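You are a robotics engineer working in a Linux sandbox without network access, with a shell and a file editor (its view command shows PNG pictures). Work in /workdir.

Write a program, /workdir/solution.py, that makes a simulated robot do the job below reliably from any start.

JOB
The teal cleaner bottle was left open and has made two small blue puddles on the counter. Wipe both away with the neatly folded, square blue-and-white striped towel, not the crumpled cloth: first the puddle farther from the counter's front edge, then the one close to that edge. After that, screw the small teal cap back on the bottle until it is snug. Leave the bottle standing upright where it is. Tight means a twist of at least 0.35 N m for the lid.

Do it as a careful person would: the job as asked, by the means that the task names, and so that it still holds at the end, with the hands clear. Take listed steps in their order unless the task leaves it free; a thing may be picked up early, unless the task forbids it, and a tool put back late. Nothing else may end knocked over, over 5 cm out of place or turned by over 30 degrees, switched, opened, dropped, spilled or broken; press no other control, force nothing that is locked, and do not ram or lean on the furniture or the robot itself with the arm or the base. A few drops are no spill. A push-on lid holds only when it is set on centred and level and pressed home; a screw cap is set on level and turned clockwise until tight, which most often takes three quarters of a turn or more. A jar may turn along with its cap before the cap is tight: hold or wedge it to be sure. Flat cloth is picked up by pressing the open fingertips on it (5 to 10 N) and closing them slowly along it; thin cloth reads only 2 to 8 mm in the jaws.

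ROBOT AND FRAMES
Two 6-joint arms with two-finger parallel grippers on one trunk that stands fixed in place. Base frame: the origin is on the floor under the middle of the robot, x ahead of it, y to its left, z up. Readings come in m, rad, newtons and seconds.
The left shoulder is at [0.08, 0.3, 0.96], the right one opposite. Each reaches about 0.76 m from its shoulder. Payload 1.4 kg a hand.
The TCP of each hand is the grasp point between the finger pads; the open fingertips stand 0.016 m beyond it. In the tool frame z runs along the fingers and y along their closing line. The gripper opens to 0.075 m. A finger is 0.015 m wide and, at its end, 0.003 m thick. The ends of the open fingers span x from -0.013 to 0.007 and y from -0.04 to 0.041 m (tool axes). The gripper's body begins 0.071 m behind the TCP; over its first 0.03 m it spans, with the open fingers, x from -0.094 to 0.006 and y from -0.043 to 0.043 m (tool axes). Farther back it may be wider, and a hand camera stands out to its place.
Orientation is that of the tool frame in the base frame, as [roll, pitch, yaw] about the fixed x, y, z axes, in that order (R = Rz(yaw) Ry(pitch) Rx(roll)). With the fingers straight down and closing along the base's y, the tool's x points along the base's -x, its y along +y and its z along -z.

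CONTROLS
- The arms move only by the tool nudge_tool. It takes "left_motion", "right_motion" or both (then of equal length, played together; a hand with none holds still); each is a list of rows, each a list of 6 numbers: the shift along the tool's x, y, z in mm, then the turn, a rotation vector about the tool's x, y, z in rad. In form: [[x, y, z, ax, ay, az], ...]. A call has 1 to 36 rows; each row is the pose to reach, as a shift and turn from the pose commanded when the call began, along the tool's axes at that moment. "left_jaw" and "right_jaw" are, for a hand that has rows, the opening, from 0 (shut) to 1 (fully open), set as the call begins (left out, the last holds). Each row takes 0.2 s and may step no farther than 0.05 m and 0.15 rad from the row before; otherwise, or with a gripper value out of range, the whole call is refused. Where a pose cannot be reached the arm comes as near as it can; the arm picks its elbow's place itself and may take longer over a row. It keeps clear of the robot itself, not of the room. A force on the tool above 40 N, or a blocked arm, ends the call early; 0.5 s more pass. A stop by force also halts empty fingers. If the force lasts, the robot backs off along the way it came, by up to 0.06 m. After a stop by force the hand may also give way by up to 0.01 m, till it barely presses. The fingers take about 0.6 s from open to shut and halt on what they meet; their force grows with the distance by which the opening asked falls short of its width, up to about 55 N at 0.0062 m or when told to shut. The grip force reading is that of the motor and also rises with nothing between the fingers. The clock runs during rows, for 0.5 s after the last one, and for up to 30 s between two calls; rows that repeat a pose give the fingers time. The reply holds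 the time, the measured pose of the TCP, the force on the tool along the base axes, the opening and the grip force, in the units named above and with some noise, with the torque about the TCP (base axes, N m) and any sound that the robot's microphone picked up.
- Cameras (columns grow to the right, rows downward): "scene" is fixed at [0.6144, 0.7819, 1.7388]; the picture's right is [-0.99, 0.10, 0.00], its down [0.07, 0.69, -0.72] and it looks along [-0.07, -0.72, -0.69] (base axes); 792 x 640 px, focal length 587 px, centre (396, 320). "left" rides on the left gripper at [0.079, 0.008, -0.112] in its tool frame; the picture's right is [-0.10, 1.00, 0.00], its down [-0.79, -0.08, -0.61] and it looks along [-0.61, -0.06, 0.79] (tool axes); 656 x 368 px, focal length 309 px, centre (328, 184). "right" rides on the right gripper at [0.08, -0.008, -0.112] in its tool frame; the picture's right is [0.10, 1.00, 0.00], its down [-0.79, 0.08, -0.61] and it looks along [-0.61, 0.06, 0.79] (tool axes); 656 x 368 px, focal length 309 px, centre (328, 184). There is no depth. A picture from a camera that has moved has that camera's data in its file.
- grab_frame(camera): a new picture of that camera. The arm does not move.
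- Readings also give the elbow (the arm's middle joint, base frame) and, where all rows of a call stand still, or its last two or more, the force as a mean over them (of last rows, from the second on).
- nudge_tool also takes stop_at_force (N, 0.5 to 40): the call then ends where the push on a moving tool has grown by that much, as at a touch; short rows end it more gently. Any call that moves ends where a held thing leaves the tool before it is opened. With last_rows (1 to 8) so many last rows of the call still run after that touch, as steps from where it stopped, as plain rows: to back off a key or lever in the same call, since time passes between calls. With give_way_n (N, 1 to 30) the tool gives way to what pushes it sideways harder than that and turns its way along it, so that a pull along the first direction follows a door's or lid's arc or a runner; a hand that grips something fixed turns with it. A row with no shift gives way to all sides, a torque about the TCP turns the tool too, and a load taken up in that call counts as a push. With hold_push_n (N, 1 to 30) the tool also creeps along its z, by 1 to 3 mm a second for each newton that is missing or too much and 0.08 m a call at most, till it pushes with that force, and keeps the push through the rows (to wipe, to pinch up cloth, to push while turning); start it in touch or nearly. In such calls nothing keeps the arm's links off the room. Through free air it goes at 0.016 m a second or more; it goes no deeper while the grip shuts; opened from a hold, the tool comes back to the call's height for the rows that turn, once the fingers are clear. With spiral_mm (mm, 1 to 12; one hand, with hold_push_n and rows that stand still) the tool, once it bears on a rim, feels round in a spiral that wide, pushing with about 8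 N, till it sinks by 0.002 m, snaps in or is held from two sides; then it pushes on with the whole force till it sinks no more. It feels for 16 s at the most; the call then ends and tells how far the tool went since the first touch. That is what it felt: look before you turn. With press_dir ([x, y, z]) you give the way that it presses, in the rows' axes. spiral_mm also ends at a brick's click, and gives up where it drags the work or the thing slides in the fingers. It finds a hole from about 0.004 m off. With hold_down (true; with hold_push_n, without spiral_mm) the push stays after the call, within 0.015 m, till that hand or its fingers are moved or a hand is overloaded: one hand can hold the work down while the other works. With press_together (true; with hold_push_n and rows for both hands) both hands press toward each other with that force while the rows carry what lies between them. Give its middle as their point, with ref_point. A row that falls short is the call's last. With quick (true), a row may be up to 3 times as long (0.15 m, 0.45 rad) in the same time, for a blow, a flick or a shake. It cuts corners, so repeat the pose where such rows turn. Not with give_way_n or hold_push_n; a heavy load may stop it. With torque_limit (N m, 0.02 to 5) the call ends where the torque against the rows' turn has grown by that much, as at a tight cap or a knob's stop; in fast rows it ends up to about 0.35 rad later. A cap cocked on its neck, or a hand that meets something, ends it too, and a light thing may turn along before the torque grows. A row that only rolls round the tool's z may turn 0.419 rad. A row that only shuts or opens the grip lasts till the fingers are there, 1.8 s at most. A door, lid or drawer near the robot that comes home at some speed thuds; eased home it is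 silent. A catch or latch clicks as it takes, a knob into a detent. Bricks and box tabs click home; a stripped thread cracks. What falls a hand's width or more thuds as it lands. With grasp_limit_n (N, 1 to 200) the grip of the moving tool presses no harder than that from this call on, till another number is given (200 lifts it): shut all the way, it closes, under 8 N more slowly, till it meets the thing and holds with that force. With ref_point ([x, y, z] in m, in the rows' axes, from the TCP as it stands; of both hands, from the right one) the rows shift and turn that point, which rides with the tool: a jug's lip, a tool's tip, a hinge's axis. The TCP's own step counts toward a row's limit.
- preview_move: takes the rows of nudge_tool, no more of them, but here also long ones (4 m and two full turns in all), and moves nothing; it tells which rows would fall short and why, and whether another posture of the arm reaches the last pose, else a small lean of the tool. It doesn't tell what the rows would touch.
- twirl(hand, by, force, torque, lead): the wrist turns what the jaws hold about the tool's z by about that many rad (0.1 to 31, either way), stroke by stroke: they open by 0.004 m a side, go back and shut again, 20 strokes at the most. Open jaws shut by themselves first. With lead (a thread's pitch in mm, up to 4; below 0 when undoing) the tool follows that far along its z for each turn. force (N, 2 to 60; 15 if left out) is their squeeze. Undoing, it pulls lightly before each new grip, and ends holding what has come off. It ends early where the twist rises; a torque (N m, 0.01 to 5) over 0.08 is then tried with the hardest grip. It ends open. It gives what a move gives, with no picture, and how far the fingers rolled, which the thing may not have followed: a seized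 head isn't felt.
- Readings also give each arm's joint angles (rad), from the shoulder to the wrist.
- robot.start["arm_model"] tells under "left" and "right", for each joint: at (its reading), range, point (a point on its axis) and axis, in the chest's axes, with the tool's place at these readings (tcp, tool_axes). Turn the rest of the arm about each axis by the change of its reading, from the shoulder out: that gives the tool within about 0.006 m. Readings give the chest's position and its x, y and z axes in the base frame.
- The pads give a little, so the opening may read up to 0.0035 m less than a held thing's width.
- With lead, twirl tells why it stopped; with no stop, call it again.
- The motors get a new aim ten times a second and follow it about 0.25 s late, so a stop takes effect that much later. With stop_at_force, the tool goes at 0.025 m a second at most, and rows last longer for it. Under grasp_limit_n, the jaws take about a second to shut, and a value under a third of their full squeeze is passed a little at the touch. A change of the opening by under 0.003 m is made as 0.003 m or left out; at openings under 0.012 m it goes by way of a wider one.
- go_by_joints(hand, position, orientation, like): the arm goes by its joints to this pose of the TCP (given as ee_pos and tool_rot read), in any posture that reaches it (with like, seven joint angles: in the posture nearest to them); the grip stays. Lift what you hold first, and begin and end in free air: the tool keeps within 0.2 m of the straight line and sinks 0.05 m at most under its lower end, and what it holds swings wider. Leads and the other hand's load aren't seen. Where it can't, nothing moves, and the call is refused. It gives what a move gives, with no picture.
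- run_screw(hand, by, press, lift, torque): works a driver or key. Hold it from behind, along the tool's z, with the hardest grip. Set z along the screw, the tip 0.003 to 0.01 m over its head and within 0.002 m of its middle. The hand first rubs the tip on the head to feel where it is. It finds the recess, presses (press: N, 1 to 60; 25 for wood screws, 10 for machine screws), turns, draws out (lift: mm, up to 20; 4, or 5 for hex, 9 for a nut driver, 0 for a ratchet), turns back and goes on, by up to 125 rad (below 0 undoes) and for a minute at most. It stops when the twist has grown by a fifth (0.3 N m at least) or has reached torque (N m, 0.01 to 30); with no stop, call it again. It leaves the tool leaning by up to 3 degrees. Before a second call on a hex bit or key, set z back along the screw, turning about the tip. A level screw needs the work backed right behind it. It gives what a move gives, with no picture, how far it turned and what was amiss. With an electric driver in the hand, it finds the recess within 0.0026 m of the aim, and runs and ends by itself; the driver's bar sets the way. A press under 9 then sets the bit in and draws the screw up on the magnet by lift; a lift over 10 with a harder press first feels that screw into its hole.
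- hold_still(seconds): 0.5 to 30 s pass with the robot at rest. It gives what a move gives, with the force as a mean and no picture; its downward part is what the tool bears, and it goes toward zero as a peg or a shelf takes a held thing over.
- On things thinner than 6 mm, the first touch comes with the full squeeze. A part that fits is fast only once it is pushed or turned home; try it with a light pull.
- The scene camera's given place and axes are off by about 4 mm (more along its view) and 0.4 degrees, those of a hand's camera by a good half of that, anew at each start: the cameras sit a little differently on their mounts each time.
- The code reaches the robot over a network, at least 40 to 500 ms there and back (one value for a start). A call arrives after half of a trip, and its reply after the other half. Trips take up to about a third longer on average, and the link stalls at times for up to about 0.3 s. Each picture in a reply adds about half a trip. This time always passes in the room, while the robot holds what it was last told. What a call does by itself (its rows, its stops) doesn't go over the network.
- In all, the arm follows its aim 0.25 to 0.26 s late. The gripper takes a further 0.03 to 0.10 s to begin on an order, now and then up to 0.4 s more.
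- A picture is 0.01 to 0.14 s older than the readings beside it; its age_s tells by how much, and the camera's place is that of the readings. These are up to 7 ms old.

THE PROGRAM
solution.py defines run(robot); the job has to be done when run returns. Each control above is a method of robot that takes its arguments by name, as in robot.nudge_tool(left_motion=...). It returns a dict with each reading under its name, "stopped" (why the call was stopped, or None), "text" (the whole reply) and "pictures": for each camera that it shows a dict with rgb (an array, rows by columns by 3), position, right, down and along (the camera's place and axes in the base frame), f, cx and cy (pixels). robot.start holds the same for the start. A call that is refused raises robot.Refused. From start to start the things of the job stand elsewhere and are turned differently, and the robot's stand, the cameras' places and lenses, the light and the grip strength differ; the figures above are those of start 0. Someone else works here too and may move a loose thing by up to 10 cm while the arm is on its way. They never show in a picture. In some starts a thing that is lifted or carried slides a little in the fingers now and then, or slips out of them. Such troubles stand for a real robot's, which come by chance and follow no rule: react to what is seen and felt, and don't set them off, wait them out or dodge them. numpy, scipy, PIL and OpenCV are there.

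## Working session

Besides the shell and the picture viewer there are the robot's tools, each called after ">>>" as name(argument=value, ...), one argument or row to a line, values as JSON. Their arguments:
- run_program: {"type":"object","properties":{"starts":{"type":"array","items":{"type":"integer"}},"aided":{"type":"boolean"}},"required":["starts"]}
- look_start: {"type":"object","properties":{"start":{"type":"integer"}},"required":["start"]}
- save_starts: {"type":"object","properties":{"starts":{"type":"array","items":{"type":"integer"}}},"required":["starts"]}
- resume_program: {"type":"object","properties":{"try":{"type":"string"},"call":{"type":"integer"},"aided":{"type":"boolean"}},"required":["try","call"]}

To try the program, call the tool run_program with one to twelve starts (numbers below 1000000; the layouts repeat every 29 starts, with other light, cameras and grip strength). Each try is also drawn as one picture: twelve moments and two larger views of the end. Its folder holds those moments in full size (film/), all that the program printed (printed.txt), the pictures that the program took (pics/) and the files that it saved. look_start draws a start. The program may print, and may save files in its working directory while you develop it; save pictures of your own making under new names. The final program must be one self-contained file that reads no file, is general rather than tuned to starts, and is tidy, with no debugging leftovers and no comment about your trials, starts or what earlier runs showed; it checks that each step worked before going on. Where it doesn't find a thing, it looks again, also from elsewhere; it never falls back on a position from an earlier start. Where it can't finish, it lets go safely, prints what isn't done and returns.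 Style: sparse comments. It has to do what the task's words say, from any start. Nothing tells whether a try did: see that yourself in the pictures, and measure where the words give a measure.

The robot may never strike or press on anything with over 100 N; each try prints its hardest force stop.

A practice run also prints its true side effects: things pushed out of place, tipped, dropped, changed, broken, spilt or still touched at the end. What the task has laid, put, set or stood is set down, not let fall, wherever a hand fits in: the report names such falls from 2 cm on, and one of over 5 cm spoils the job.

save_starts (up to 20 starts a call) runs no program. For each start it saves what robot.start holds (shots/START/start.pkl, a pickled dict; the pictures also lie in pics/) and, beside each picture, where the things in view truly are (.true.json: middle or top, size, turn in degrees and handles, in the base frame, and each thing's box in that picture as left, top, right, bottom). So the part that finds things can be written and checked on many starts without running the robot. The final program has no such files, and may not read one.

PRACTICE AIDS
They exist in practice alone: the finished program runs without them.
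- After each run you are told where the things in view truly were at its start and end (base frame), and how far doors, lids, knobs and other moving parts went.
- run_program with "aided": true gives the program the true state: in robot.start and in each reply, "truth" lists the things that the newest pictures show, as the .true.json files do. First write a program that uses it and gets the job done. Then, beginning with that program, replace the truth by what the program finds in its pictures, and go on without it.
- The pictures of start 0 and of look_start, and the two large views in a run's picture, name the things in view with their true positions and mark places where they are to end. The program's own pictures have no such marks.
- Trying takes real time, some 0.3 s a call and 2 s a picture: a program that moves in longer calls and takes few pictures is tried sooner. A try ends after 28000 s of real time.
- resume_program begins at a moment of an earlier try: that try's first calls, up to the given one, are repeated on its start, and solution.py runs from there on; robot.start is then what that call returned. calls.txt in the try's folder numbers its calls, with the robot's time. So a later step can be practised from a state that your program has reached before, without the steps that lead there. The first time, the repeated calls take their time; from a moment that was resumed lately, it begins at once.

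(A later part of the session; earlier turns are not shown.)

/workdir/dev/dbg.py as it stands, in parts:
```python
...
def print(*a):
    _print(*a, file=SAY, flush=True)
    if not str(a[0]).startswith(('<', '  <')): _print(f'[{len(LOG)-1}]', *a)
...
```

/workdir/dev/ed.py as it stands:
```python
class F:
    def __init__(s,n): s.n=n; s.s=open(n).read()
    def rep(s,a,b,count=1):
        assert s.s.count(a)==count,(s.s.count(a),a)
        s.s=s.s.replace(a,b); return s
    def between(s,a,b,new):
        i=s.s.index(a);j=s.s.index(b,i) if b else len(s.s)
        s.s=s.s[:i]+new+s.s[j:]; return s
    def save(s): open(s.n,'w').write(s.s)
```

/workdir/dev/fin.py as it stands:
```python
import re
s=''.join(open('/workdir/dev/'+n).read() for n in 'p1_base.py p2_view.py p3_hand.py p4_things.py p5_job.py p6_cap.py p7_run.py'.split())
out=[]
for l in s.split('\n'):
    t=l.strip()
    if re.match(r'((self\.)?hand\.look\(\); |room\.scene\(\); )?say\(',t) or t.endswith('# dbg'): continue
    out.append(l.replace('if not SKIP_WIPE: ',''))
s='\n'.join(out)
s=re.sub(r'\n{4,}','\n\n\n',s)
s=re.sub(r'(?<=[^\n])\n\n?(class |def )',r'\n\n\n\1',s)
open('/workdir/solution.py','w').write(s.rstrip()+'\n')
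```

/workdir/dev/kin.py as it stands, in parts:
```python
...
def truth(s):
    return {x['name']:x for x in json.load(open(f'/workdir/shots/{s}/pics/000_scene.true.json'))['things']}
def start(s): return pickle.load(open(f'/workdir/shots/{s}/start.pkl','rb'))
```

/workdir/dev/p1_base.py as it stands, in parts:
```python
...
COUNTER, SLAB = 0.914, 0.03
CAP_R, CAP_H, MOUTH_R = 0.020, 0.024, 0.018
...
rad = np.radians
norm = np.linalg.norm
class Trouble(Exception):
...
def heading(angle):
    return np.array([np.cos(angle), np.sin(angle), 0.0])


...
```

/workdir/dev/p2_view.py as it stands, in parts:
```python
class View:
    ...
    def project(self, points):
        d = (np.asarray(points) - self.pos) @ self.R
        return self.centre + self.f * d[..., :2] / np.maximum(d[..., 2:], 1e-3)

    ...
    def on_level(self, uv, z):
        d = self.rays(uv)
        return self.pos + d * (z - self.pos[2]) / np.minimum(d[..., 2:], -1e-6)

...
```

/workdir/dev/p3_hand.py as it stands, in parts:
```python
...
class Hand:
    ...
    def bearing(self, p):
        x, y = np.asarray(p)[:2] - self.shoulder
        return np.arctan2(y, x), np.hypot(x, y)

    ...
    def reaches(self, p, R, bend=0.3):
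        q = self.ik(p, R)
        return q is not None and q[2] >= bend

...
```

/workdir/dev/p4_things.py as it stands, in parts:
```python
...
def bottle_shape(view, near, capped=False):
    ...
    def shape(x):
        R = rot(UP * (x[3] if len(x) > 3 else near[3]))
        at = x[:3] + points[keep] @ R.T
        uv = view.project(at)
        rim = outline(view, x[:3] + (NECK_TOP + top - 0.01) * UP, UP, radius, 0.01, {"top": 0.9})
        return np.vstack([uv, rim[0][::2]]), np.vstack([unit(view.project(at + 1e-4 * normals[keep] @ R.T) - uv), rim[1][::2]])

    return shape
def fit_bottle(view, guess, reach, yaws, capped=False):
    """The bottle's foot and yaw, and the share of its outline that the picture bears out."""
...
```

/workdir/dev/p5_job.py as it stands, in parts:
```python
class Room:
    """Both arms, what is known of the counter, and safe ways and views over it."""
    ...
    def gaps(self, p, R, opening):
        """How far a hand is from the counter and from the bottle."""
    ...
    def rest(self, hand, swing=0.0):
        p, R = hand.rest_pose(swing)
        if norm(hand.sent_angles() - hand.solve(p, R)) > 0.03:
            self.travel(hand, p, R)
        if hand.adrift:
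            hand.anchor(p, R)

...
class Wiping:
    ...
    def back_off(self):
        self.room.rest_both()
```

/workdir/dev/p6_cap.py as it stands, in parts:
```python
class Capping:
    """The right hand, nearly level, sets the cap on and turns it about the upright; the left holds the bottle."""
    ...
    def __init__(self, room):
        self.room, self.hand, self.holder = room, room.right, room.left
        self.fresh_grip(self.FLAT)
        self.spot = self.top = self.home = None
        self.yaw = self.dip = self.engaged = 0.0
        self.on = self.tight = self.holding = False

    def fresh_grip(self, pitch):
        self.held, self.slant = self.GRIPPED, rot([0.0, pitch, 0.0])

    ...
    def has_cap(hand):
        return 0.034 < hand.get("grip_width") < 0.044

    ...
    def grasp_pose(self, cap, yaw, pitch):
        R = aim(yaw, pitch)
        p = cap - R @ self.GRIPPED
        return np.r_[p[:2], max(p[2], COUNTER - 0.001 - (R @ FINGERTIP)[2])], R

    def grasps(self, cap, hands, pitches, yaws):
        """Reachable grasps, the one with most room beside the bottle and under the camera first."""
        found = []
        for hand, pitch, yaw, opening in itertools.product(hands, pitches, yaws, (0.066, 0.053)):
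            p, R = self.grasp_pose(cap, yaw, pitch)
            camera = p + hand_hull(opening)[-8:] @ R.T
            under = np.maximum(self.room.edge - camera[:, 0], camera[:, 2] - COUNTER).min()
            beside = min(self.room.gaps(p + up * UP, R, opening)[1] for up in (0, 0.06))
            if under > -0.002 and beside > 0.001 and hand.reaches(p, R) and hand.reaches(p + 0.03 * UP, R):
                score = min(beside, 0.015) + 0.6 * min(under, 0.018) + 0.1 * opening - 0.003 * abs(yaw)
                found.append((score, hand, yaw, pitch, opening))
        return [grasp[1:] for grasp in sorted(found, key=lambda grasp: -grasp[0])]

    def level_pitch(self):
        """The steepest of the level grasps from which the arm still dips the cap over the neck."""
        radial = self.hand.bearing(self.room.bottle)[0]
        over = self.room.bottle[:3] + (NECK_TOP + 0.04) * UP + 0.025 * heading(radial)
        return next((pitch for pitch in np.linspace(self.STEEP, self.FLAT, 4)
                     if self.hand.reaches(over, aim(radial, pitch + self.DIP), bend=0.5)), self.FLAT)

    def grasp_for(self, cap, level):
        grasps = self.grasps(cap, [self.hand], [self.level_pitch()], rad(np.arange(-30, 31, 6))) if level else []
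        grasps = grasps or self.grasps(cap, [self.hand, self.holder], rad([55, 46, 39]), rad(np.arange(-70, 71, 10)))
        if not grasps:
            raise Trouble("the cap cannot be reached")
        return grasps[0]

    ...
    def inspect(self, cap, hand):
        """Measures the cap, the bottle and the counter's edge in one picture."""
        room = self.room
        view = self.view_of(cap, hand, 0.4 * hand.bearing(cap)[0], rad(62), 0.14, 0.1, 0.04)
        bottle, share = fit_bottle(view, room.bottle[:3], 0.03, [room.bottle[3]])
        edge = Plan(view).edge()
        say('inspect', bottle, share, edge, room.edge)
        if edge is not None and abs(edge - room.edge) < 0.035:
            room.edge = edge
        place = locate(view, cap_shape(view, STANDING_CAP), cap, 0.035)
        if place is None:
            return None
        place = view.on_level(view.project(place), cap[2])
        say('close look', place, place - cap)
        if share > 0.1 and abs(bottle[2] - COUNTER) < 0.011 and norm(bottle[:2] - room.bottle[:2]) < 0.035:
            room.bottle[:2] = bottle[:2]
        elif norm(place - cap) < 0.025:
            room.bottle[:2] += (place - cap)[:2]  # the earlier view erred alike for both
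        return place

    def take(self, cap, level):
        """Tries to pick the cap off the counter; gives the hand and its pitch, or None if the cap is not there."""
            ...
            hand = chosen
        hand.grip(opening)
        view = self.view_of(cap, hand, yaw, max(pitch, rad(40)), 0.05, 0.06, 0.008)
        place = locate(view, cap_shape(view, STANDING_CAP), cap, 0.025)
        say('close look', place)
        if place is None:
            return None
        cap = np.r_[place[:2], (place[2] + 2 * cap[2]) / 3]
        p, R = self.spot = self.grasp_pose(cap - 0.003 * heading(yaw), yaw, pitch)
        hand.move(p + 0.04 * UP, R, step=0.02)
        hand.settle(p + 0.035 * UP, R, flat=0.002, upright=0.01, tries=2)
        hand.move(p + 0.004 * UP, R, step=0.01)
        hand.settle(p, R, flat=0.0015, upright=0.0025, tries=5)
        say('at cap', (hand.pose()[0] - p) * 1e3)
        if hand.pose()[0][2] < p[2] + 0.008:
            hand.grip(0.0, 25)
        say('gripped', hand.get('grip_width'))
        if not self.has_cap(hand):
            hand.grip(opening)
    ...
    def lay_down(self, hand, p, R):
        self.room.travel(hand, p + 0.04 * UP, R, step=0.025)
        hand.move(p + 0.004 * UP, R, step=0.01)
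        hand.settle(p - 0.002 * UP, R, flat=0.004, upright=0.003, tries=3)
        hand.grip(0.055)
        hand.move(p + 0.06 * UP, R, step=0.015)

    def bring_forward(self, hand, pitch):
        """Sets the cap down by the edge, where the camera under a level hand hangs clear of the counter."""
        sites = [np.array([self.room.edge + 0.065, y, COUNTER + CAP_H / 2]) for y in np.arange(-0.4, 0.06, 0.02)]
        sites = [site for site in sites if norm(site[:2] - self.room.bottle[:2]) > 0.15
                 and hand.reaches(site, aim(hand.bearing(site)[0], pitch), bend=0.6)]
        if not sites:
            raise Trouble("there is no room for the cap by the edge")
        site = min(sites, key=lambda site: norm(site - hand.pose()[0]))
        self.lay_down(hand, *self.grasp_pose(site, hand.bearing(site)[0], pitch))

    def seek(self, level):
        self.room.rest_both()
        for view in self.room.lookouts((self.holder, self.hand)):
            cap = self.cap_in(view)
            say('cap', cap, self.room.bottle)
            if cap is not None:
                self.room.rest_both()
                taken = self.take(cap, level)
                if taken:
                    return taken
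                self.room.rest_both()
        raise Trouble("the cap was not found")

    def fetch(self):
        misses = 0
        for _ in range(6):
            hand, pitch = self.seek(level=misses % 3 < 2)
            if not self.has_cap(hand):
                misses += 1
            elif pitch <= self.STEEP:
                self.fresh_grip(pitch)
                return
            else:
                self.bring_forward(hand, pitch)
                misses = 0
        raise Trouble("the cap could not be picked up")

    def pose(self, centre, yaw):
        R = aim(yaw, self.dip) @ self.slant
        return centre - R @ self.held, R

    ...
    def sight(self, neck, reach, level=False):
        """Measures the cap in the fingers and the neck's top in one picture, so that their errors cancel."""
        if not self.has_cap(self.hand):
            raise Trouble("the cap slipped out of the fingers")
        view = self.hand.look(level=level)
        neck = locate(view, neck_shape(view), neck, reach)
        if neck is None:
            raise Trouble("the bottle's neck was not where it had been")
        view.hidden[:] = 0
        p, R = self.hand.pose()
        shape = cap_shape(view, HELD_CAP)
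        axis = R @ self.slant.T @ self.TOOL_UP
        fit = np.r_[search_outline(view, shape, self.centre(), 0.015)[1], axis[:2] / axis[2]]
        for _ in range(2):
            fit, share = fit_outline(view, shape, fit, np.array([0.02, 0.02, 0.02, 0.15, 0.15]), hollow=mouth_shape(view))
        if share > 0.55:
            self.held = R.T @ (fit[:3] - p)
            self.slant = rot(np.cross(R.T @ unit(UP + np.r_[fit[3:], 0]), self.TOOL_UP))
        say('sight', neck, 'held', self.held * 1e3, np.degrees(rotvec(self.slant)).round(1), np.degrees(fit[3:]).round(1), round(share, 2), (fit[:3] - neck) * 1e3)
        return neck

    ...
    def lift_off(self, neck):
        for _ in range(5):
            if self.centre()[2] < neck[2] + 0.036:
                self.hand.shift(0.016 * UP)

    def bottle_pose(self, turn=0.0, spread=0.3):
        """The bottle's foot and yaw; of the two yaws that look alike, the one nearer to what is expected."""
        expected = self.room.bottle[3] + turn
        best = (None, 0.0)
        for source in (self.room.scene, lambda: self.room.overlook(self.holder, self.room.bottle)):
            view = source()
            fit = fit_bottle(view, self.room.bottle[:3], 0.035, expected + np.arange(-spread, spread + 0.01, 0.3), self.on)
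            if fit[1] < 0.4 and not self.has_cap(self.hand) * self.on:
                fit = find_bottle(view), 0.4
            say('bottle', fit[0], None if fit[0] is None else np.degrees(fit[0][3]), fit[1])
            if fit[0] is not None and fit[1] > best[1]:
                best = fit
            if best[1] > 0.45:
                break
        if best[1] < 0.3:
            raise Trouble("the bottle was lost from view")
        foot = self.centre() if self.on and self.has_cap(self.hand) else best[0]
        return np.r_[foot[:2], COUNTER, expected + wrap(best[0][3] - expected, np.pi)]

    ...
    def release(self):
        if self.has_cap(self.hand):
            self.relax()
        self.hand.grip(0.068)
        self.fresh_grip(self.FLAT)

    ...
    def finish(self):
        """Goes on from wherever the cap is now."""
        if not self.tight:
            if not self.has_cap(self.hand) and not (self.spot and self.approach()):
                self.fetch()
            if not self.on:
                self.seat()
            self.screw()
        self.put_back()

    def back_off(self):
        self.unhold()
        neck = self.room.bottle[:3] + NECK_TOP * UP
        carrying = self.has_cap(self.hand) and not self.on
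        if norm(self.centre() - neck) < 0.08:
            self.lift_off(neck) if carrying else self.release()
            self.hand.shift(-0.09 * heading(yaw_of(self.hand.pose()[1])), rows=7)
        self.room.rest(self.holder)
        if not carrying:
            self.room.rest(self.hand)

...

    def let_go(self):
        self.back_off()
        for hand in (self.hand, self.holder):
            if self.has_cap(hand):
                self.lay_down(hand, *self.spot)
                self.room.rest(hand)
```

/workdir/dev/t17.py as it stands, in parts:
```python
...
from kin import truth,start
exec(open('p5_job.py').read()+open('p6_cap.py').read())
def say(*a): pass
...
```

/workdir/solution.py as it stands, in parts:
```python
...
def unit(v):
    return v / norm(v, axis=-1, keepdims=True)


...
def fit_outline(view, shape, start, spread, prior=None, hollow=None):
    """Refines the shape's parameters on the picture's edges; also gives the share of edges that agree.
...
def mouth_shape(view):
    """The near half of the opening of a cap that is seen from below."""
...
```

```bash
cd /workdir/dev; cat > /tmp/e.py <<'EOF'
from ed import F
(F('p6_cap.py')
.rep('self.on = self.tight = self.holding = False','self.steep = self.on = self.tight = self.holding = False')
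.rep('if under > -0.002 and beside > 0.001 and','if under > -0.002 and beside > -0.006 and')
.between('''        say('close look', place, place - cap)''','''        return place

    def take''','''        say('close look', place, place - cap)
        # The earlier view erred alike for the cap and the bottle.
        feet = [room.bottle[:3] + (place - cap) * (norm(place - cap) < 0.025)]
        if share > 0.1:
            feet.append(view.on_level(view.project(bottle[:3]), COUNTER))
        room.bottle[:2] = np.mean([foot for foot in feet if norm((foot - feet[0])[:2]) < 0.035], 0)[:2]
        say('bottle now', room.bottle)
''')
.rep('''        p, R = self.spot = self.grasp_pose(cap - 0.003 * heading(yaw), yaw, pitch)
''','''        p, R = self.spot = self.grasp_pose(cap - 0.003 * heading(yaw), yaw, pitch)
        self.steep = pitch > self.STEEP
''')
.between('    def bring_forward(','    def seek(','''    def put_down(self):
        for hand in (self.hand, self.holder):
            if self.has_cap(hand):
                self.lay_down(hand, *self.spot)
                self.room.rest(hand)

    def bring_forward(self, hand, pitch):
        """Sets the cap down by the edge, where the camera under a level hand hangs clear of the counter."""
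        sites = [np.array([self.room.edge + 0.065, y, COUNTER + CAP_H / 2]) for y in np.arange(-0.4, 0.16, 0.02)]
        for site in sorted(sites, key=lambda site: norm(site - hand.pose()[0])):
            p, R = self.grasp_pose(site, hand.bearing(site)[0], pitch)
            if (norm(site[:2] - self.room.bottle[:2]) > 0.12 and self.room.gaps(p, R, 0.055)[1] > 0.03
                    and hand.reaches(p, R, bend=0.6) and self.level_grasps(site)):
                return self.lay_down(hand, p, R)
        raise Trouble("there is no room for the cap by the edge")

''')
.rep('''    def grasp_for(self, cap, level):
        grasps = self.grasps(cap, [self.hand], [self.level_pitch()], rad(np.arange(-30, 31, 6))) if level else []
''','''    def level_grasps(self, cap):
        return self.grasps(cap, [self.hand], [self.level_pitch()], rad(np.arange(-30, 31, 6)))

    def grasp_for(self, cap, level):
        grasps = self.level_grasps(cap) if level else []
''')
.rep('''            elif pitch <= self.STEEP:
                self.fresh_grip(pitch)
                return
            else:
                self.bring_forward(hand, pitch)
                misses = 0
''','''            elif self.steep:
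                self.bring_forward(hand, pitch)
                misses = 0
            else:
                self.fresh_grip(pitch)
                return
''')
.rep('''        if not self.tight:
            if not self.has_cap(self.hand) and not''','''        if not self.tight:
            if self.steep:
                self.put_down()
            if not self.has_cap(self.hand) and not''')
.between('''    def let_go(self):''','','''    def let_go(self):
        self.back_off()
        self.put_down()
''').save())
EOF
PYTHONPATH=. python3 /tmp/e.py && ./mk.sh p4_things.py p5_job.py p6_cap.py p7_run.py noskip.py dbg.py; cat > t19.py <<'EOF'
from rp import *
from kin import truth,start
exec(open('p5_job.py').read()+open('p6_cap.py').read())
def say(*a): pass
class Rb:
    def __init__(s,d): s.start=d
for s in (0,2,3,6,13,15,19,28):
    T=truth(s);room=Room(Rb(start(s)));c=Capping(room)
    b=T['cleaner bottle'];cap=np.array(T['lid']['centre'])
    room.bottle=np.r_[b['centre'][:2],COUNTER,rad(b['yaw'])];room.edge=cap[0]-0.093
    for d in ([0,0],[.07,0],[.05,.07],[0,.1],[-.05,0]):
        cp=cap+np.r_[d,0];t=time.time()
        if norm(cp[:2]-room.bottle[:2])<0.06: continue
        try:
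            h,yaw,pitch,op=c.grasp_for(cp,d!=[0,0]);o=[]
            if pitch>c.STEEP:
                c.lay_down=lambda h,p,R:o.append(p.round(2))
                h.pose=lambda:(cp,None)
                c.bring_forward(h,pitch)
            print(s,d,h.side,np.degrees([yaw,pitch]).round(),op,round(room.gaps(*c.grasp_pose(cp,yaw,pitch),op)[1]*1e3),o,round(time.time()-t,1))
        except Trouble as e: print(s,d,'TROUBLE',e)
EOF
python3 t19.py
```

```text
0 [0, 0] left [-70.  46.] 0.066 5 [array([0.52, 0.04, 0.93])] 0.3
0 [0.07, 0] left [-40.  39.] 0.053 9 [array([0.52, 0.04, 0.93])] 0.4
0 [0.05, 0.07] left [ 0. 46.] 0.066 46 [array([0.52, 0.04, 0.93])] 0.5
0 [0, 0.1] right [ 0. 11.] 0.066 80 [] 0.0
0 [-0.05, 0] right [-24.  11.] 0.053 10 [] 0.1
2 [0, 0] left [-60.  39.] 0.066 16 [array([ 0.52, -0.04,  0.93])] 0.4
2 [0.07, 0] right [-10.  46.] 0.053 2 [array([ 0.52, -0.02,  0.93])] 0.4
2 [0.05, 0.07] right [10. 46.] 0.066 45 [array([ 0.52, -0.02,  0.93])] 0.5
2 [0, 0.1] right [ 0. 11.] 0.066 94 [] 0.0
2 [-0.05, 0] right [ 0. 11.] 0.066 16 [] 0.1
3 [0, 0] right [ 0. 55.] 0.066 48 [array([ 0.37, -0.14,  0.93])] 0.6
3 [0.07, 0] right [-30.  46.] 0.066 21 [array([ 0.37, -0.14,  0.93])] 0.5
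3 [0.05, 0.07] right [ 0. 55.] 0.066 45 [array([ 0.37, -0.06,  0.93])] 0.7
3 [0, 0.1] right [ 0. 11.] 0.066 123 [] 0.1
3 [-0.05, 0] right [ 0. 11.] 0.066 106 [] 0.1
6 [0, 0] right [ 0. 55.] 0.066 78 [array([ 0.52, -0.08,  0.93])] 0.6
6 [0.07, 0] right [ 0. 46.] 0.066 46 [array([ 0.52, -0.08,  0.93])] 0.6
6 [0.05, 0.07] right [10. 46.] 0.066 112 [array([ 0.52, -0.02,  0.93])] 0.6
6 [0, 0.1] right [0. 5.] 0.066 183 [] 0.0
6 [-0.05, 0] right [0. 5.] 0.066 136 [] 0.1
13 [0, 0] right [ 0. 46.] 0.066 105 [array([ 0.57, -0.04,  0.93])] 0.6
13 [0.07, 0] TROUBLE the cap cannot be reached
13 [0.05, 0.07] left [ 0. 39.] 0.066 171 [array([0.57, 0.04, 0.93])] 0.6
13 [0, 0.1] right [0. 7.] 0.066 225 [] 0.1
13 [-0.05, 0] right [0. 7.] 0.066 145 [] 0.1
15 [0, 0] left [-50.  46.] 0.066 14 [array([ 0.52, -0.04,  0.93])] 0.4
15 [0.07, 0] right [-10.  46.] 0.053 4 [array([ 0.52, -0.04,  0.93])] 0.4
15 [0.05, 0.07] right [10. 46.] 0.066 45 [array([ 0.52, -0.02,  0.93])] 0.6
15 [0, 0.1] right [ 0. 11.] 0.066 99 [] 0.1
15 [-0.05, 0] right [ 0. 11.] 0.066 24 [] 0.1
19 [0, 0] right [ 0. 46.] 0.053 15 [array([ 0.52, -0.06,  0.93])] 0.5
19 [0.07, 0] right [-10.  46.] 0.066 19 [array([ 0.52, -0.06,  0.93])] 0.5
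19 [0.05, 0.07] right [10. 46.] 0.066 64 [array([ 0.52, -0.02,  0.93])] 0.6
19 [0, 0.1] right [ 0. 11.] 0.066 115 [] 0.0
19 [-0.05, 0] right [ 0. 11.] 0.066 37 [] 0.1
28 [0, 0] right [ 0. 55.] 0.066 27 [array([ 0.52, -0.06,  0.93])] 0.6
28 [0.05, 0.07] left [-20.  46.] 0.066 19 [array([0.52, 0.04, 0.93])] 0.5
28 [0, 0.1] right [0. 5.] 0.066 60 [] 0.0
28 [-0.05, 0] right [0. 5.] 0.066 90 [] 0.1
```

```bash
cd /workdir/dev; python3 fin.py; cd ..; python3 -m py_compile solution.py; python3 -m pyflakes solution.py 2>&1 | head; wc -l solution.py; grep -n "say\|dbg\|SKIP\|truth" solution.py; awk 'length>120{print FILENAME": "FNR": "length}' solution.py; grep -n "#" solution.py; python3 - <<'EOF'
import ast,re
src=open('/workdir/solution.py').read();t=ast.parse(src)
for f in ast.walk(t):
    if isinstance(f,ast.FunctionDef):
        st={n.id for n in ast.walk(f) if isinstance(n,ast.Name) and isinstance(n.ctx,ast.Store)}|{a.arg for a in f.args.args}
        ld={n.id for n in ast.walk(f) if isinstance(n,ast.Name) and isinstance(n.ctx,ast.Load)}
        if st-ld-{'_','self'}: print(f.name,st-ld-{'_','self'})
        if len(re.findall(r'\b'+f.name+r'\b',src))<2: print('unused def',f.name)
for n in set(re.findall(r'\b[A-Z][A-Z_]{2,}\b',src)):
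    if len(re.findall(r'\b'+n+r'\b',src))<2: print('once',n)
for n in set(re.findall(r'self\.(\w+)',src)):
    if len(re.findall(r'\b'+n+r'\b',src))<2: print('attr once',n)
EOF
```

```text
python3.13: No module named pyflakes
1530 solution.py
solution.py: 552: 127
solution.py: 1159: 122
solution.py: 1234: 123
10:# Sizes of the things and of the furniture, in m.
14:SEATED, PERCHED = 0.009, 0.026  # the cap's middle over the neck's top: on the thread, and merely resting there
15:BOTTLE_PROFILE = np.array([  # height, half length, half width, squareness
21:FINGERTIP = np.array([0.007, 0.0, 0.016])  # its lower corner, in tool axes
292:        self.adrift = False  # after a row has fallen short, the commanded pose is only roughly known
408:                # The arm also flexes a little differently in each posture.
642:        self.glare = bright & (self.r > 1.05) & (burnt | (self.blue > 0.06))  # a lamp's reflection can pass for blue
657:        found = peak @ x / peak.sum() - 0.008  # the rounded rim is shaded
658:        # From the front, it is the lower rim of the slab that stands out.
680:            # A crumpled cloth has stripes too, but not straight ones.
957:    GRIPPED = np.array([-0.003, 0.0, -0.004])  # the cap's middle in a fresh grip, in tool axes
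958:    TOOL_UP = np.array([-1.0, 0.0, 0.0])  # of a level hand
1037:        # The earlier view erred alike for the cap and the bottle.
once LSD_REFINE_STD
once BORDER_CONSTANT
once INTER_LINEAR
once INTER_NEAREST
once MORPH_ELLIPSE
```

```bash
cd /workdir/dev; cat > /tmp/e.py <<'EOF'
from ed import F
(F('p4_things.py')
.rep('''        return np.vstack([uv, rim[0][::2]]), np.vstack([unit(view.project(at + 1e-4 * normals[keep] @ R.T) - uv), rim[1][::2]])
''','''        outward = unit(view.project(at + 1e-4 * normals[keep] @ R.T) - uv)
        return np.vstack([uv, rim[0][::2]]), np.vstack([outward, rim[1][::2]])
''').save())
(F('p6_cap.py')
.rep('''        for _ in range(2):
            fit, share = fit_outline(view, shape, fit, np.array([0.02, 0.02, 0.02, 0.15, 0.15]), hollow=mouth_shape(view))
''','''        spread = np.array([0.02, 0.02, 0.02, 0.15, 0.15])
        for _ in range(2):
            fit, share = fit_outline(view, shape, fit, spread, hollow=mouth_shape(view))
''')
.rep('''            view = source()
            fit = fit_bottle(view, self.room.bottle[:3], 0.035, expected + np.arange(-spread, spread + 0.01, 0.3), self.on)
''','''            view = source()
            fit = fit_bottle(view, self.room.bottle[:3], 0.035, yaws, self.on)
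''')
.rep('''        best = (None, 0.0)
        for source''','''        yaws = expected + np.arange(-spread, spread + 0.01, 0.3)
        best = (None, 0.0)
        for source''')
.rep('''if fit[1] < 0.4 and not self.has_cap(self.hand) * self.on:''','''if fit[1] < 0.4 and not (self.on and self.has_cap(self.hand)):''')
.rep('''# The earlier view erred alike for the cap and the bottle.''','''# The view from afar errs alike for the cap and the bottle.''')
.rep('''            self.lift_off(neck) if carrying else self.release()
''','''            if carrying:
                self.lift_off(neck)
            else:
                self.release()
''')
.save())
EOF
PYTHONPATH=. python3 /tmp/e.py; python3 fin.py; cd ..; python3 -m py_compile solution.py; awk 'length>120{print FILENAME": "FNR": "length}' solution.py; tail -32 solution.py
```

```text
    def let_go(self):
        self.back_off()
        self.put_down()


def persist(step, recover, tries=4):
    """Does the step, recovering and trying again after trouble; tells whether it got done."""
    for attempt in range(tries):
        try:
            if attempt:
                recover()
            step()
            return True
        except Trouble as trouble:
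            print(f"Trouble: {trouble}.")
    return False


def run(robot):
    room = Room(robot)
    wiping, capping = Wiping(room), Capping(room)
    if persist(room.survey, lambda: None, tries=2):
        persist(wiping.finish, wiping.back_off)
        persist(wiping.back_off, lambda: None, tries=2)
        persist(capping.finish, capping.recover, tries=5)
        persist(capping.let_go, lambda: None, tries=2)
    undone = [what for what, done in (
        ("wiping the far puddle", wiping.wiped > 0), ("wiping the near puddle", wiping.wiped > 1),
        ("putting the towel back", wiping.in_place()), ("screwing the cap tight", capping.tight),
        ("putting the bottle back", capping.in_place())) if not done]
    print(f"Not done: {', '.join(undone)}." if undone else "Both puddles are wiped and the cap is tight.")
```

>>> run_program(
  starts=[1015,1103,1206,1311,1420,1533,1647,1752,1868,1979,2081,2194],
)

```text
start 1015: the program ran to its end; ended at 319 s after 200 calls; force stops 0; side effects: none; picture: runs/028_start1015/film.png
truly, at the start (base frame, m): folded tea towel middle [0.68, 0.35, 0.922], turned -90.0 degrees; cleaner bottle middle [0.537, -0.099, 1.038], turned 0.0 degrees; lid middle [0.55, -0.03, 0.926], turned -90.0 degrees; utensil drawer middle [0.688, 0.278, 0.727], slid to 0.0 (shut 0.0, open 0.42); towel drawer middle [0.687, -0.39, 0.725], slid to 0.0 (shut 0.0, open 0.42); dish cloth middle [0.702, 0.582, 0.927], its own corners [[0.622, 0.619, 0.915], [0.635, 0.56, 0.916], [0.769, 0.48, 0.915], [0.778, 0.689, 0.915]], 53% lying open; mug middle [0.805, -0.33, 0.961], turned -120.0 degrees
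truly, at the end (base frame, m): folded tea towel middle [0.689, 0.343, 0.922], turned -101.0 degrees; cleaner bottle middle [0.526, -0.096, 1.038], turned 0.0 degrees; lid middle [0.526, -0.096, 1.154], turned 88.0 degrees
truly, parts that move: utensil drawer slides from 0 (shut) to 420 (open) mm: 0 at the start, 0 to 0 on the way, 0 at the end; towel drawer slides from 0 (shut) to 420 (open) mm: 0 at the start, 0 to 0 on the way, 0 at the end
Both puddles are wiped and the cap is tight.

start 1103: the program ran to its end; ended at 492 s after 254 calls; force stops 0; side effects: none; picture: runs/028_start1103/film.png
truly, at the start (base frame, m): folded tea towel middle [0.68, 0.35, 0.922], turned -90.0 degrees; cleaner bottle middle [0.644, -0.222, 1.038], turned 52.0 degrees; lid middle [0.55, -0.03, 0.926], turned -90.0 degrees; utensil drawer middle [0.688, 0.278, 0.727], slid to 0.0 (shut 0.0, open 0.42); towel drawer middle [0.687, -0.39, 0.725], slid to 0.0 (shut 0.0, open 0.42); dish cloth middle [0.702, 0.582, 0.927], its own corners [[0.622, 0.619, 0.915], [0.635, 0.56, 0.916], [0.769, 0.48, 0.915], [0.778, 0.689, 0.915]], 53% lying open
truly, at the end (base frame, m): folded tea towel middle [0.688, 0.342, 0.922], turned -95.0 degrees; cleaner bottle middle [0.645, -0.218, 1.038], turned 52.0 degrees; lid middle [0.645, -0.218, 1.154], turned 27.0 degrees
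truly, parts that move: utensil drawer slides from 0 (shut) to 420 (open) mm: 0 at the start, 0 to 0 on the way, 0 at the end; towel drawer slides from 0 (shut) to 420 (open) mm: 0 at the start, 0 to 0 on the way, 0 at the end
Trouble: the bottle slipped while it was moved.
Both puddles are wiped and the cap is tight.

start 1206: the program ran to its end; ended at 368 s after 237 calls; force stops 0; side effects: none; picture: runs/028_start1206/film.png
truly, at the start (base frame, m): folded tea towel middle [0.68, 0.25, 0.922], turned -90.0 degrees; cleaner bottle middle [0.679, -0.218, 1.038], turned -143.0 degrees; lid middle [0.55, -0.13, 0.926], turned -90.0 degrees; utensil drawer middle [0.688, 0.178, 0.727], slid to 0.0 (shut 0.0, open 0.42); dish cloth middle [0.702, 0.482, 0.927], its own corners [[0.622, 0.519, 0.915], [0.635, 0.46, 0.916], [0.769, 0.38, 0.915], [0.778, 0.589, 0.915]], 53% lying open; towel drawer middle [0.687, -0.49, 0.725], slid to 0.0 (shut 0.0, open 0.42); mug middle [0.805, -0.43, 0.961], turned -120.0 degrees
truly, at the end (base frame, m): folded tea towel middle [0.674, 0.252, 0.922], turned -83.0 degrees; cleaner bottle middle [0.679, -0.216, 1.038], turned -140.0 degrees
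truly, parts that move: utensil drawer slides from 0 (shut) to 420 (open) mm: 0 at the start, 0 to 0 on the way, 0 at the end; towel drawer slides from 0 (shut) to 420 (open) mm: 0 at the start, 0 to 0 on the way, 0 at the end
Both puddles are wiped and the cap is tight.

start 1311: the program ran to its end; ended at 438 s after 233 calls; force stops 0; side effects: none; picture: runs/028_start1311/film.png
truly, at the start (base frame, m): folded tea towel middle [0.68, 0.3, 0.922], turned -90.0 degrees; cleaner bottle middle [0.694, -0.213, 1.038], turned 54.0 degrees; lid middle [0.55, -0.08, 0.926], turned -90.0 degrees; utensil drawer middle [0.688, 0.228, 0.727], slid to 0.0 (shut 0.0, open 0.42); towel drawer middle [0.687, -0.44, 0.725], slid to 0.0 (shut 0.0, open 0.42); dish cloth middle [0.702, 0.532, 0.927], its own corners [[0.622, 0.569, 0.915], [0.635, 0.51, 0.916], [0.769, 0.43, 0.915], [0.778, 0.639, 0.915]], 53% lying open; mug middle [0.805, -0.38, 0.961], turned -120.0 degrees
truly, at the end (base frame, m): folded tea towel middle [0.687, 0.284, 0.922], turned -99.0 degrees; cleaner bottle middle [0.68, -0.206, 1.038], turned 54.0 degrees
truly, parts that move: utensil drawer slides from 0 (shut) to 420 (open) mm: 0 at the start, 0 to 0 on the way, 0 at the end; towel drawer slides from 0 (shut) to 420 (open) mm: 0 at the start, 0 to 0 on the way, 0 at the end
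Both puddles are wiped and the cap is tight.

start 1420: the program ran to its end; ended at 363 s after 220 calls; force stops 0; side effects: none; picture: runs/028_start1420/film.png
truly, at the start (base frame, m): folded tea towel middle [0.68, 0.35, 0.922], turned -90.0 degrees; cleaner bottle middle [0.644, -0.054, 1.038], turned -94.0 degrees; lid middle [0.55, -0.03, 0.926], turned -90.0 degrees; utensil drawer middle [0.688, 0.278, 0.727], slid to 0.0 (shut 0.0, open 0.42); towel drawer middle [0.687, -0.39, 0.725], slid to 0.0 (shut 0.0, open 0.42); dish cloth middle [0.702, 0.582, 0.927], its own corners [[0.622, 0.619, 0.915], [0.635, 0.56, 0.916], [0.769, 0.48, 0.915], [0.778, 0.689, 0.915]], 53% lying open
truly, at the end (base frame, m): folded tea towel middle [0.681, 0.337, 0.922], turned -99.0 degrees; cleaner bottle middle [0.641, -0.056, 1.038], turned -92.0 degrees
truly, parts that move: utensil drawer slides from 0 (shut) to 420 (open) mm: 0 at the start, 0 to 0 on the way, 0 at the end; towel drawer slides from 0 (shut) to 420 (open) mm: 0 at the start, 0 to 0 on the way, 0 at the end
Both puddles are wiped and the cap is tight.

start 1533: the program ran to its end; ended at 406 s after 209 calls; force stops 0; side effects: none; picture: runs/028_start1533/film.png
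truly, at the start (base frame, m): folded tea towel middle [0.68, 0.3, 0.922], turned -90.0 degrees; cleaner bottle middle [0.532, -0.243, 1.038], turned -114.0 degrees; lid middle [0.55, -0.08, 0.926], turned -90.0 degrees; utensil drawer middle [0.688, 0.228, 0.727], slid to 0.0 (shut 0.0, open 0.42); dish cloth middle [0.702, 0.532, 0.927], its own corners [[0.622, 0.569, 0.915], [0.635, 0.51, 0.916], [0.769, 0.43, 0.915], [0.778, 0.639, 0.915]], 53% lying open; towel drawer middle [0.687, -0.44, 0.725], slid to 0.0 (shut 0.0, open 0.42)
truly, at the end (base frame, m): folded tea towel middle [0.676, 0.286, 0.922], turned -93.0 degrees; cleaner bottle middle [0.523, -0.239, 1.038], turned -117.0 degrees; lid middle [0.523, -0.239, 1.154], turned 50.0 degrees
truly, parts that move: utensil drawer slides from 0 (shut) to 420 (open) mm: 0 at the start, 0 to 0 on the way, 0 at the end; towel drawer slides from 0 (shut) to 420 (open) mm: 0 at the start, 0 to 0 on the way, 0 at the end
Both puddles are wiped and the cap is tight.

start 1647: the program ran to its end; ended at 433 s after 216 calls; force stops 0; side effects: none; picture: runs/028_start1647/film.png
truly, at the start (base frame, m): folded tea towel middle [0.68, 0.3, 0.922], turned -90.0 degrees; cleaner bottle middle [0.588, -0.193, 1.038], turned 100.0 degrees; lid middle [0.55, -0.08, 0.926], turned -90.0 degrees; utensil drawer middle [0.688, 0.228, 0.727], slid to 0.0 (shut 0.0, open 0.42); towel drawer middle [0.687, -0.44, 0.725], slid to 0.0 (shut 0.0, open 0.42); dish cloth middle [0.702, 0.532, 0.927], its own corners [[0.622, 0.569, 0.915], [0.635, 0.51, 0.916], [0.769, 0.43, 0.915], [0.778, 0.639, 0.915]], 53% lying open; mug middle [0.805, -0.38, 0.961], turned -120.0 degrees
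truly, at the end (base frame, m): folded tea towel middle [0.691, 0.295, 0.922], turned -95.0 degrees; cleaner bottle middle [0.582, -0.191, 1.038], turned 101.0 degrees; lid middle [0.582, -0.191, 1.154], turned 60.0 degrees
truly, parts that move: utensil drawer slides from 0 (shut) to 420 (open) mm: 0 at the start, 0 to 0 on the way, 0 at the end; towel drawer slides from 0 (shut) to 420 (open) mm: 0 at the start, 0 to 0 on the way, 0 at the end
Both puddles are wiped and the cap is tight.

start 1752: the program ran to its end; ended at 391 s after 218 calls; force stops 0; side effects: none; picture: runs/028_start1752/film.png
truly, at the start (base frame, m): folded tea towel middle [0.68, 0.3, 0.922], turned -90.0 degrees; cleaner bottle middle [0.627, -0.282, 1.038], turned 148.0 degrees; lid middle [0.55, -0.08, 0.926], turned -90.0 degrees; utensil drawer middle [0.688, 0.228, 0.727], slid to 0.0 (shut 0.0, open 0.42); towel drawer middle [0.687, -0.44, 0.725], slid to 0.0 (shut 0.0, open 0.42); dish cloth middle [0.702, 0.532, 0.927], its own corners [[0.622, 0.569, 0.915], [0.635, 0.51, 0.916], [0.769, 0.43, 0.915], [0.778, 0.639, 0.915]], 53% lying open
truly, at the end (base frame, m): folded tea towel middle [0.684, 0.299, 0.922], turned -93.0 degrees; cleaner bottle middle [0.622, -0.274, 1.038], turned 145.0 degrees; lid middle [0.622, -0.274, 1.154], turned 29.0 degrees
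truly, parts that move: utensil drawer slides from 0 (shut) to 420 (open) mm: 0 at the start, 0 to 0 on the way, 0 at the end; towel drawer slides from 0 (shut) to 420 (open) mm: 0 at the start, 0 to 0 on the way, 0 at the end
Both puddles are wiped and the cap is tight.

start 1868: the program ran to its end; ended at 372 s after 244 calls; force stops 0; side effects: none; picture: runs/028_start1868/film.png
truly, at the start (base frame, m): folded tea towel middle [0.68, 0.3, 0.922], turned -90.0 degrees; cleaner bottle middle [0.627, -0.282, 1.038], turned 148.0 degrees; lid middle [0.55, -0.08, 0.926], turned -90.0 degrees; utensil drawer middle [0.688, 0.228, 0.727], slid to 0.0 (shut 0.0, open 0.42); towel drawer middle [0.687, -0.44, 0.725], slid to 0.0 (shut 0.0, open 0.42); dish cloth middle [0.702, 0.532, 0.927], its own corners [[0.622, 0.569, 0.915], [0.635, 0.51, 0.916], [0.769, 0.43, 0.915], [0.778, 0.639, 0.915]], 53% lying open
truly, at the end (base frame, m): folded tea towel middle [0.691, 0.284, 0.922], turned -107.0 degrees; cleaner bottle middle [0.618, -0.287, 1.038], turned 146.0 degrees; lid middle [0.618, -0.287, 1.154], turned 45.0 degrees
truly, parts that move: utensil drawer slides from 0 (shut) to 420 (open) mm: 0 at the start, 0 to 0 on the way, 0 at the end; towel drawer slides from 0 (shut) to 420 (open) mm: 0 at the start, 0 to 0 on the way, 0 at the end
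Both puddles are wiped and the cap is tight.

start 1979: the program ran to its end; ended at 417 s after 265 calls; force stops 0; side effects: none; picture: runs/028_start1979/film.png
truly, at the start (base frame, m): folded tea towel middle [0.68, 0.3, 0.922], turned -90.0 degrees; cleaner bottle middle [0.557, -0.335, 1.038], turned -9.0 degrees; lid middle [0.55, -0.08, 0.926], turned -90.0 degrees; utensil drawer middle [0.688, 0.228, 0.727], slid to 0.0 (shut 0.0, open 0.42); dish cloth middle [0.702, 0.532, 0.927], its own corners [[0.622, 0.569, 0.915], [0.635, 0.51, 0.916], [0.769, 0.43, 0.915], [0.778, 0.639, 0.915]], 53% lying open; towel drawer middle [0.687, -0.44, 0.725], slid to 0.0 (shut 0.0, open 0.42)
truly, at the end (base frame, m): folded tea towel middle [0.69, 0.285, 0.922], turned -91.0 degrees; cleaner bottle middle [0.551, -0.324, 1.038], turned -9.0 degrees; lid middle [0.551, -0.324, 1.154], turned 35.0 degrees
truly, parts that move: utensil drawer slides from 0 (shut) to 420 (open) mm: 0 at the start, 0 to 0 on the way, 0 at the end; towel drawer slides from 0 (shut) to 420 (open) mm: 0 at the start, 0 to 0 on the way, 0 at the end
Trouble: the bottle slipped while it was moved.
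Trouble: the bottle slipped while it was moved.
Trouble: the bottle is not back in its place.
Both puddles are wiped and the cap is tight.

start 2081: the program ran to its end; ended at 342 s after 217 calls; force stops 0; side effects: none; picture: runs/028_start2081/film.png
truly, at the start (base frame, m): folded tea towel middle [0.68, 0.25, 0.922], turned -90.0 degrees; cleaner bottle middle [0.638, -0.28, 1.038], turned -82.0 degrees; lid middle [0.55, -0.13, 0.926], turned -90.0 degrees; utensil drawer middle [0.688, 0.178, 0.727], slid to 0.0 (shut 0.0, open 0.42); dish cloth middle [0.702, 0.482, 0.927], its own corners [[0.622, 0.519, 0.915], [0.635, 0.46, 0.916], [0.769, 0.38, 0.915], [0.778, 0.589, 0.915]], 53% lying open; towel drawer middle [0.687, -0.49, 0.725], slid to 0.0 (shut 0.0, open 0.42)
truly, at the end (base frame, m): folded tea towel middle [0.686, 0.25, 0.922], turned -85.0 degrees; cleaner bottle middle [0.636, -0.286, 1.038], turned -86.0 degrees; lid middle [0.636, -0.286, 1.154], turned 26.0 degrees
truly, parts that move: utensil drawer slides from 0 (shut) to 420 (open) mm: 0 at the start, 0 to 0 on the way, 0 at the end; towel drawer slides from 0 (shut) to 420 (open) mm: 0 at the start, 0 to 0 on the way, 0 at the end
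Both puddles are wiped and the cap is tight.

start 2194: the program ran to its end; ended at 440 s after 242 calls; force stops 0; side effects: none; picture: runs/028_start2194/film.png
truly, at the start (base frame, m): folded tea towel middle [0.68, 0.3, 0.922], turned -90.0 degrees; cleaner bottle middle [0.55, -0.199, 1.038], turned -82.0 degrees; lid middle [0.55, -0.08, 0.926], turned -90.0 degrees; utensil drawer middle [0.688, 0.228, 0.727], slid to 0.0 (shut 0.0, open 0.42); towel drawer middle [0.687, -0.44, 0.725], slid to 0.0 (shut 0.0, open 0.42); dish cloth middle [0.702, 0.532, 0.927], its own corners [[0.622, 0.569, 0.915], [0.635, 0.51, 0.916], [0.769, 0.43, 0.915], [0.778, 0.639, 0.915]], 53% lying open; mug middle [0.805, -0.38, 0.961], turned -120.0 degrees
truly, at the end (base frame, m): folded tea towel middle [0.677, 0.317, 0.922], turned -82.0 degrees; cleaner bottle middle [0.542, -0.204, 1.038], turned -89.0 degrees; lid middle [0.542, -0.204, 1.154], turned 57.0 degrees
truly, parts that move: utensil drawer slides from 0 (shut) to 420 (open) mm: 0 at the start, 0 to 0 on the way, 0 at the end; towel drawer slides from 0 (shut) to 420 (open) mm: 0 at the start, 0 to 0 on the way, 0 at the end
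Trouble: the bottle slipped while it was moved.
Both puddles are wiped and the cap is tight.
```

```bash
cd /workdir; ls runs/028_start1979 runs/028_start1979/film; ls runs/028_start1979/pics | tail -8; tail -5 runs/028_start1979/calls.txt | cut -c1-250; cmp solution.py runs/028_start1979/solution.py && echo same
```

```text
runs/028_start1979:
calls.txt
film
film.png
pics
printed.txt
solution.py

runs/028_start1979/film:
00_0s.png
01_12s.png
02_45s.png
03_80s.png
04_110s.png
05_147s.png
06_198s.png
07_266s.png
08_345s.png
09_376s.png
10_404s.png
11_417s.png
287_right.json
287_right.png
291_scene.json
291_scene.png
293_scene.json
293_scene.png
298_scene.json
298_scene.png
261 408.3 s nudge_tool
262 410.5 s nudge_tool
263 412.6 s nudge_tool
264 416.3 s nudge_tool
265 416.5 s grab_frame
same
```

View /workdir/runs/028_start1979/film.png

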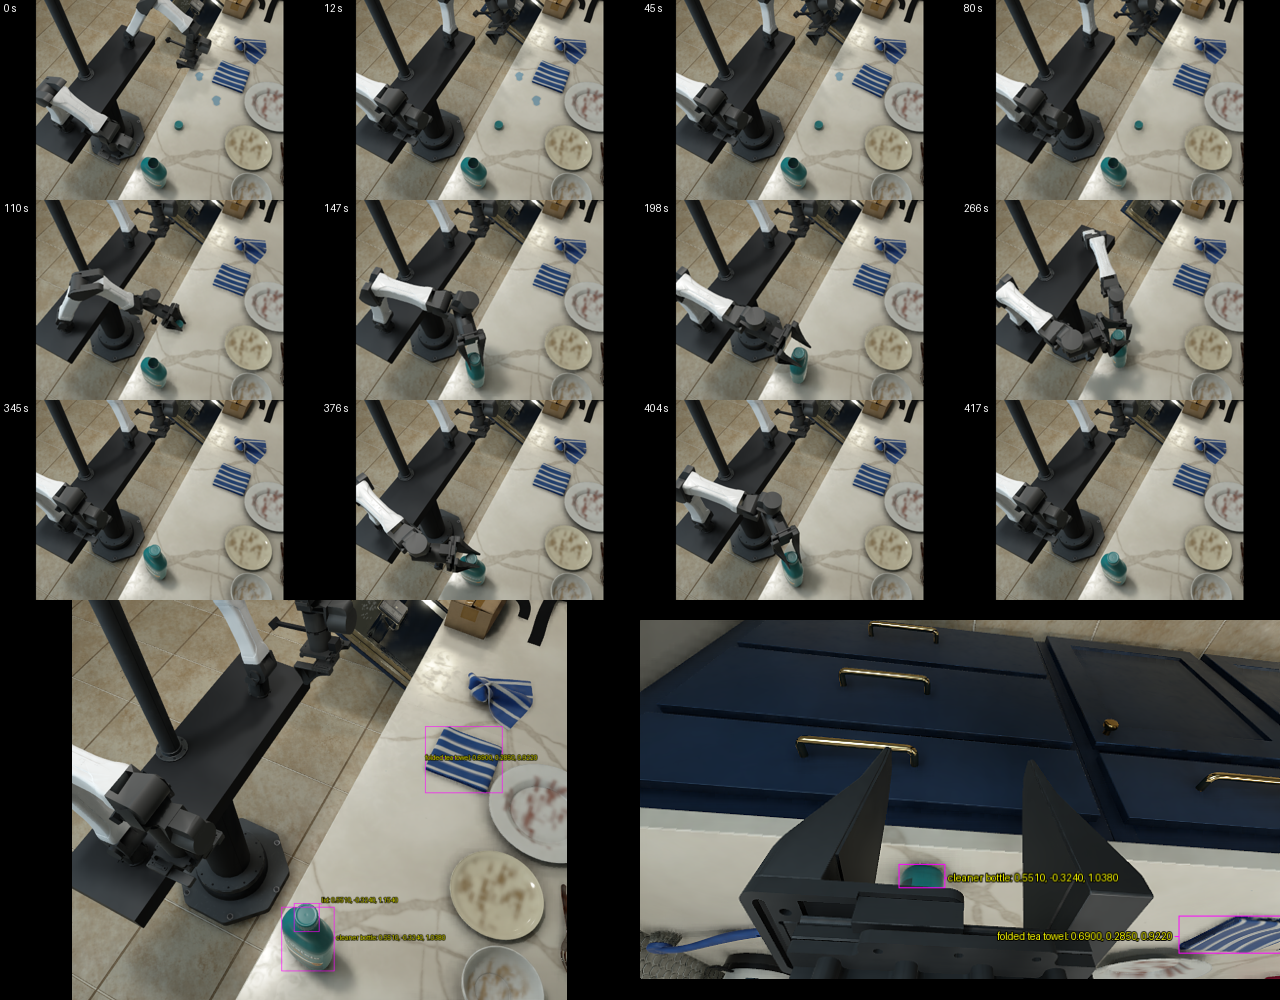

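```bash
cd /workdir; cat runs/028_start1979/calls.txt | sed -n 1,75p | awk '{printf "%s %s %s | ", $1,$2,$4} END{print ""}'; ls runs/028_start1979/pics | grep png | head -40 | tr '\n' ' '; cat runs/028_start1979/pics/$(ls runs/028_start1979/pics | grep scene.json | sed -n 3p)
```

```text
1 1.4 go_by_joints | 2 3.2 nudge_tool | 3 4.2 go_by_joints | 4 5.9 nudge_tool | 5 6.0 grab_frame | 6 6.4 grab_frame | 7 7.7 grab_frame | 8 8.0 grab_frame | 9 11.2 nudge_tool | 10 11.4 grab_frame | 11 11.7 grab_frame | 12 15.6 nudge_tool | 13 15.7 grab_frame | 14 18.2 nudge_tool | 15 20.1 nudge_tool | 16 22.9 nudge_tool | 17 25.0 nudge_tool | 18 27.1 nudge_tool | 19 29.4 nudge_tool | 20 31.8 nudge_tool | 21 34.1 nudge_tool | 22 36.0 nudge_tool | 23 38.7 nudge_tool | 24 40.1 nudge_tool | 25 41.6 nudge_tool | 26 44.6 nudge_tool | 27 44.7 grab_frame | 28 45.0 grab_frame | 29 48.8 nudge_tool | 30 49.0 grab_frame | 31 51.6 nudge_tool | 32 53.4 nudge_tool | 33 57.1 nudge_tool | 34 60.3 nudge_tool | 35 62.5 nudge_tool | 36 64.6 nudge_tool | 37 66.7 nudge_tool | 38 68.8 nudge_tool | 39 71.9 nudge_tool | 40 74.4 nudge_tool | 41 75.8 nudge_tool | 42 77.3 nudge_tool | 43 80.1 nudge_tool | 44 80.2 grab_frame | 45 80.5 grab_frame | 46 83.8 nudge_tool | 47 84.0 grab_frame | 48 86.9 nudge_tool | 49 89.9 nudge_tool | 50 90.0 grab_frame | 51 92.1 nudge_tool | 52 94.0 nudge_tool | 53 94.2 grab_frame | 54 96.6 nudge_tool | 55 98.1 nudge_tool | 56 99.3 nudge_tool | 57 100.8 nudge_tool | 58 102.3 nudge_tool | 59 103.8 nudge_tool | 60 105.2 nudge_tool | 61 106.7 nudge_tool | 62 109.8 nudge_tool | 63 111.6 nudge_tool | 64 116.4 nudge_tool | 65 116.5 grab_frame | 66 117.0 grab_frame | 67 118.8 nudge_tool | 68 120.0 nudge_tool | 69 123.2 nudge_tool | 70 124.7 nudge_tool | 71 126.1 nudge_tool | 72 126.3 grab_frame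 | 73 128.0 nudge_tool | 74 129.4 nudge_tool | 75 129.6 grab_frame | 
000_left.png 000_right.png 000_scene.png 006_scene.png 007_scene.png 008_scene.png 009_scene.png 011_left.png 012_scene.png 014_scene.png 032_left.png 033_scene.png 035_scene.png 054_left.png 055_scene.png 057_scene.png 061_right.png 064_right.png 080_scene.png 081_right.png 088_right.png 091_right.png 106_scene.png 111_right.png 118_scene.png 119_right.png 126_right.png 134_scene.png 137_right.png 139_right.png 143_right.png 148_right.png 156_right.png 163_scene.png 167_right.png 173_left.png 175_left.png 193_right.png 209_right.png 224_scene.png {"position": [0.665, -0.5061, 1.8924], "right": [0.8933, 0.4494, 0.0], "down": [0.3878, -0.7708, -0.5055], "along": [-0.2272, 0.4516, -0.8628], "f": 733.5, "cx": 396.0, "cy": 320.0, "age_s": 0.05}
```

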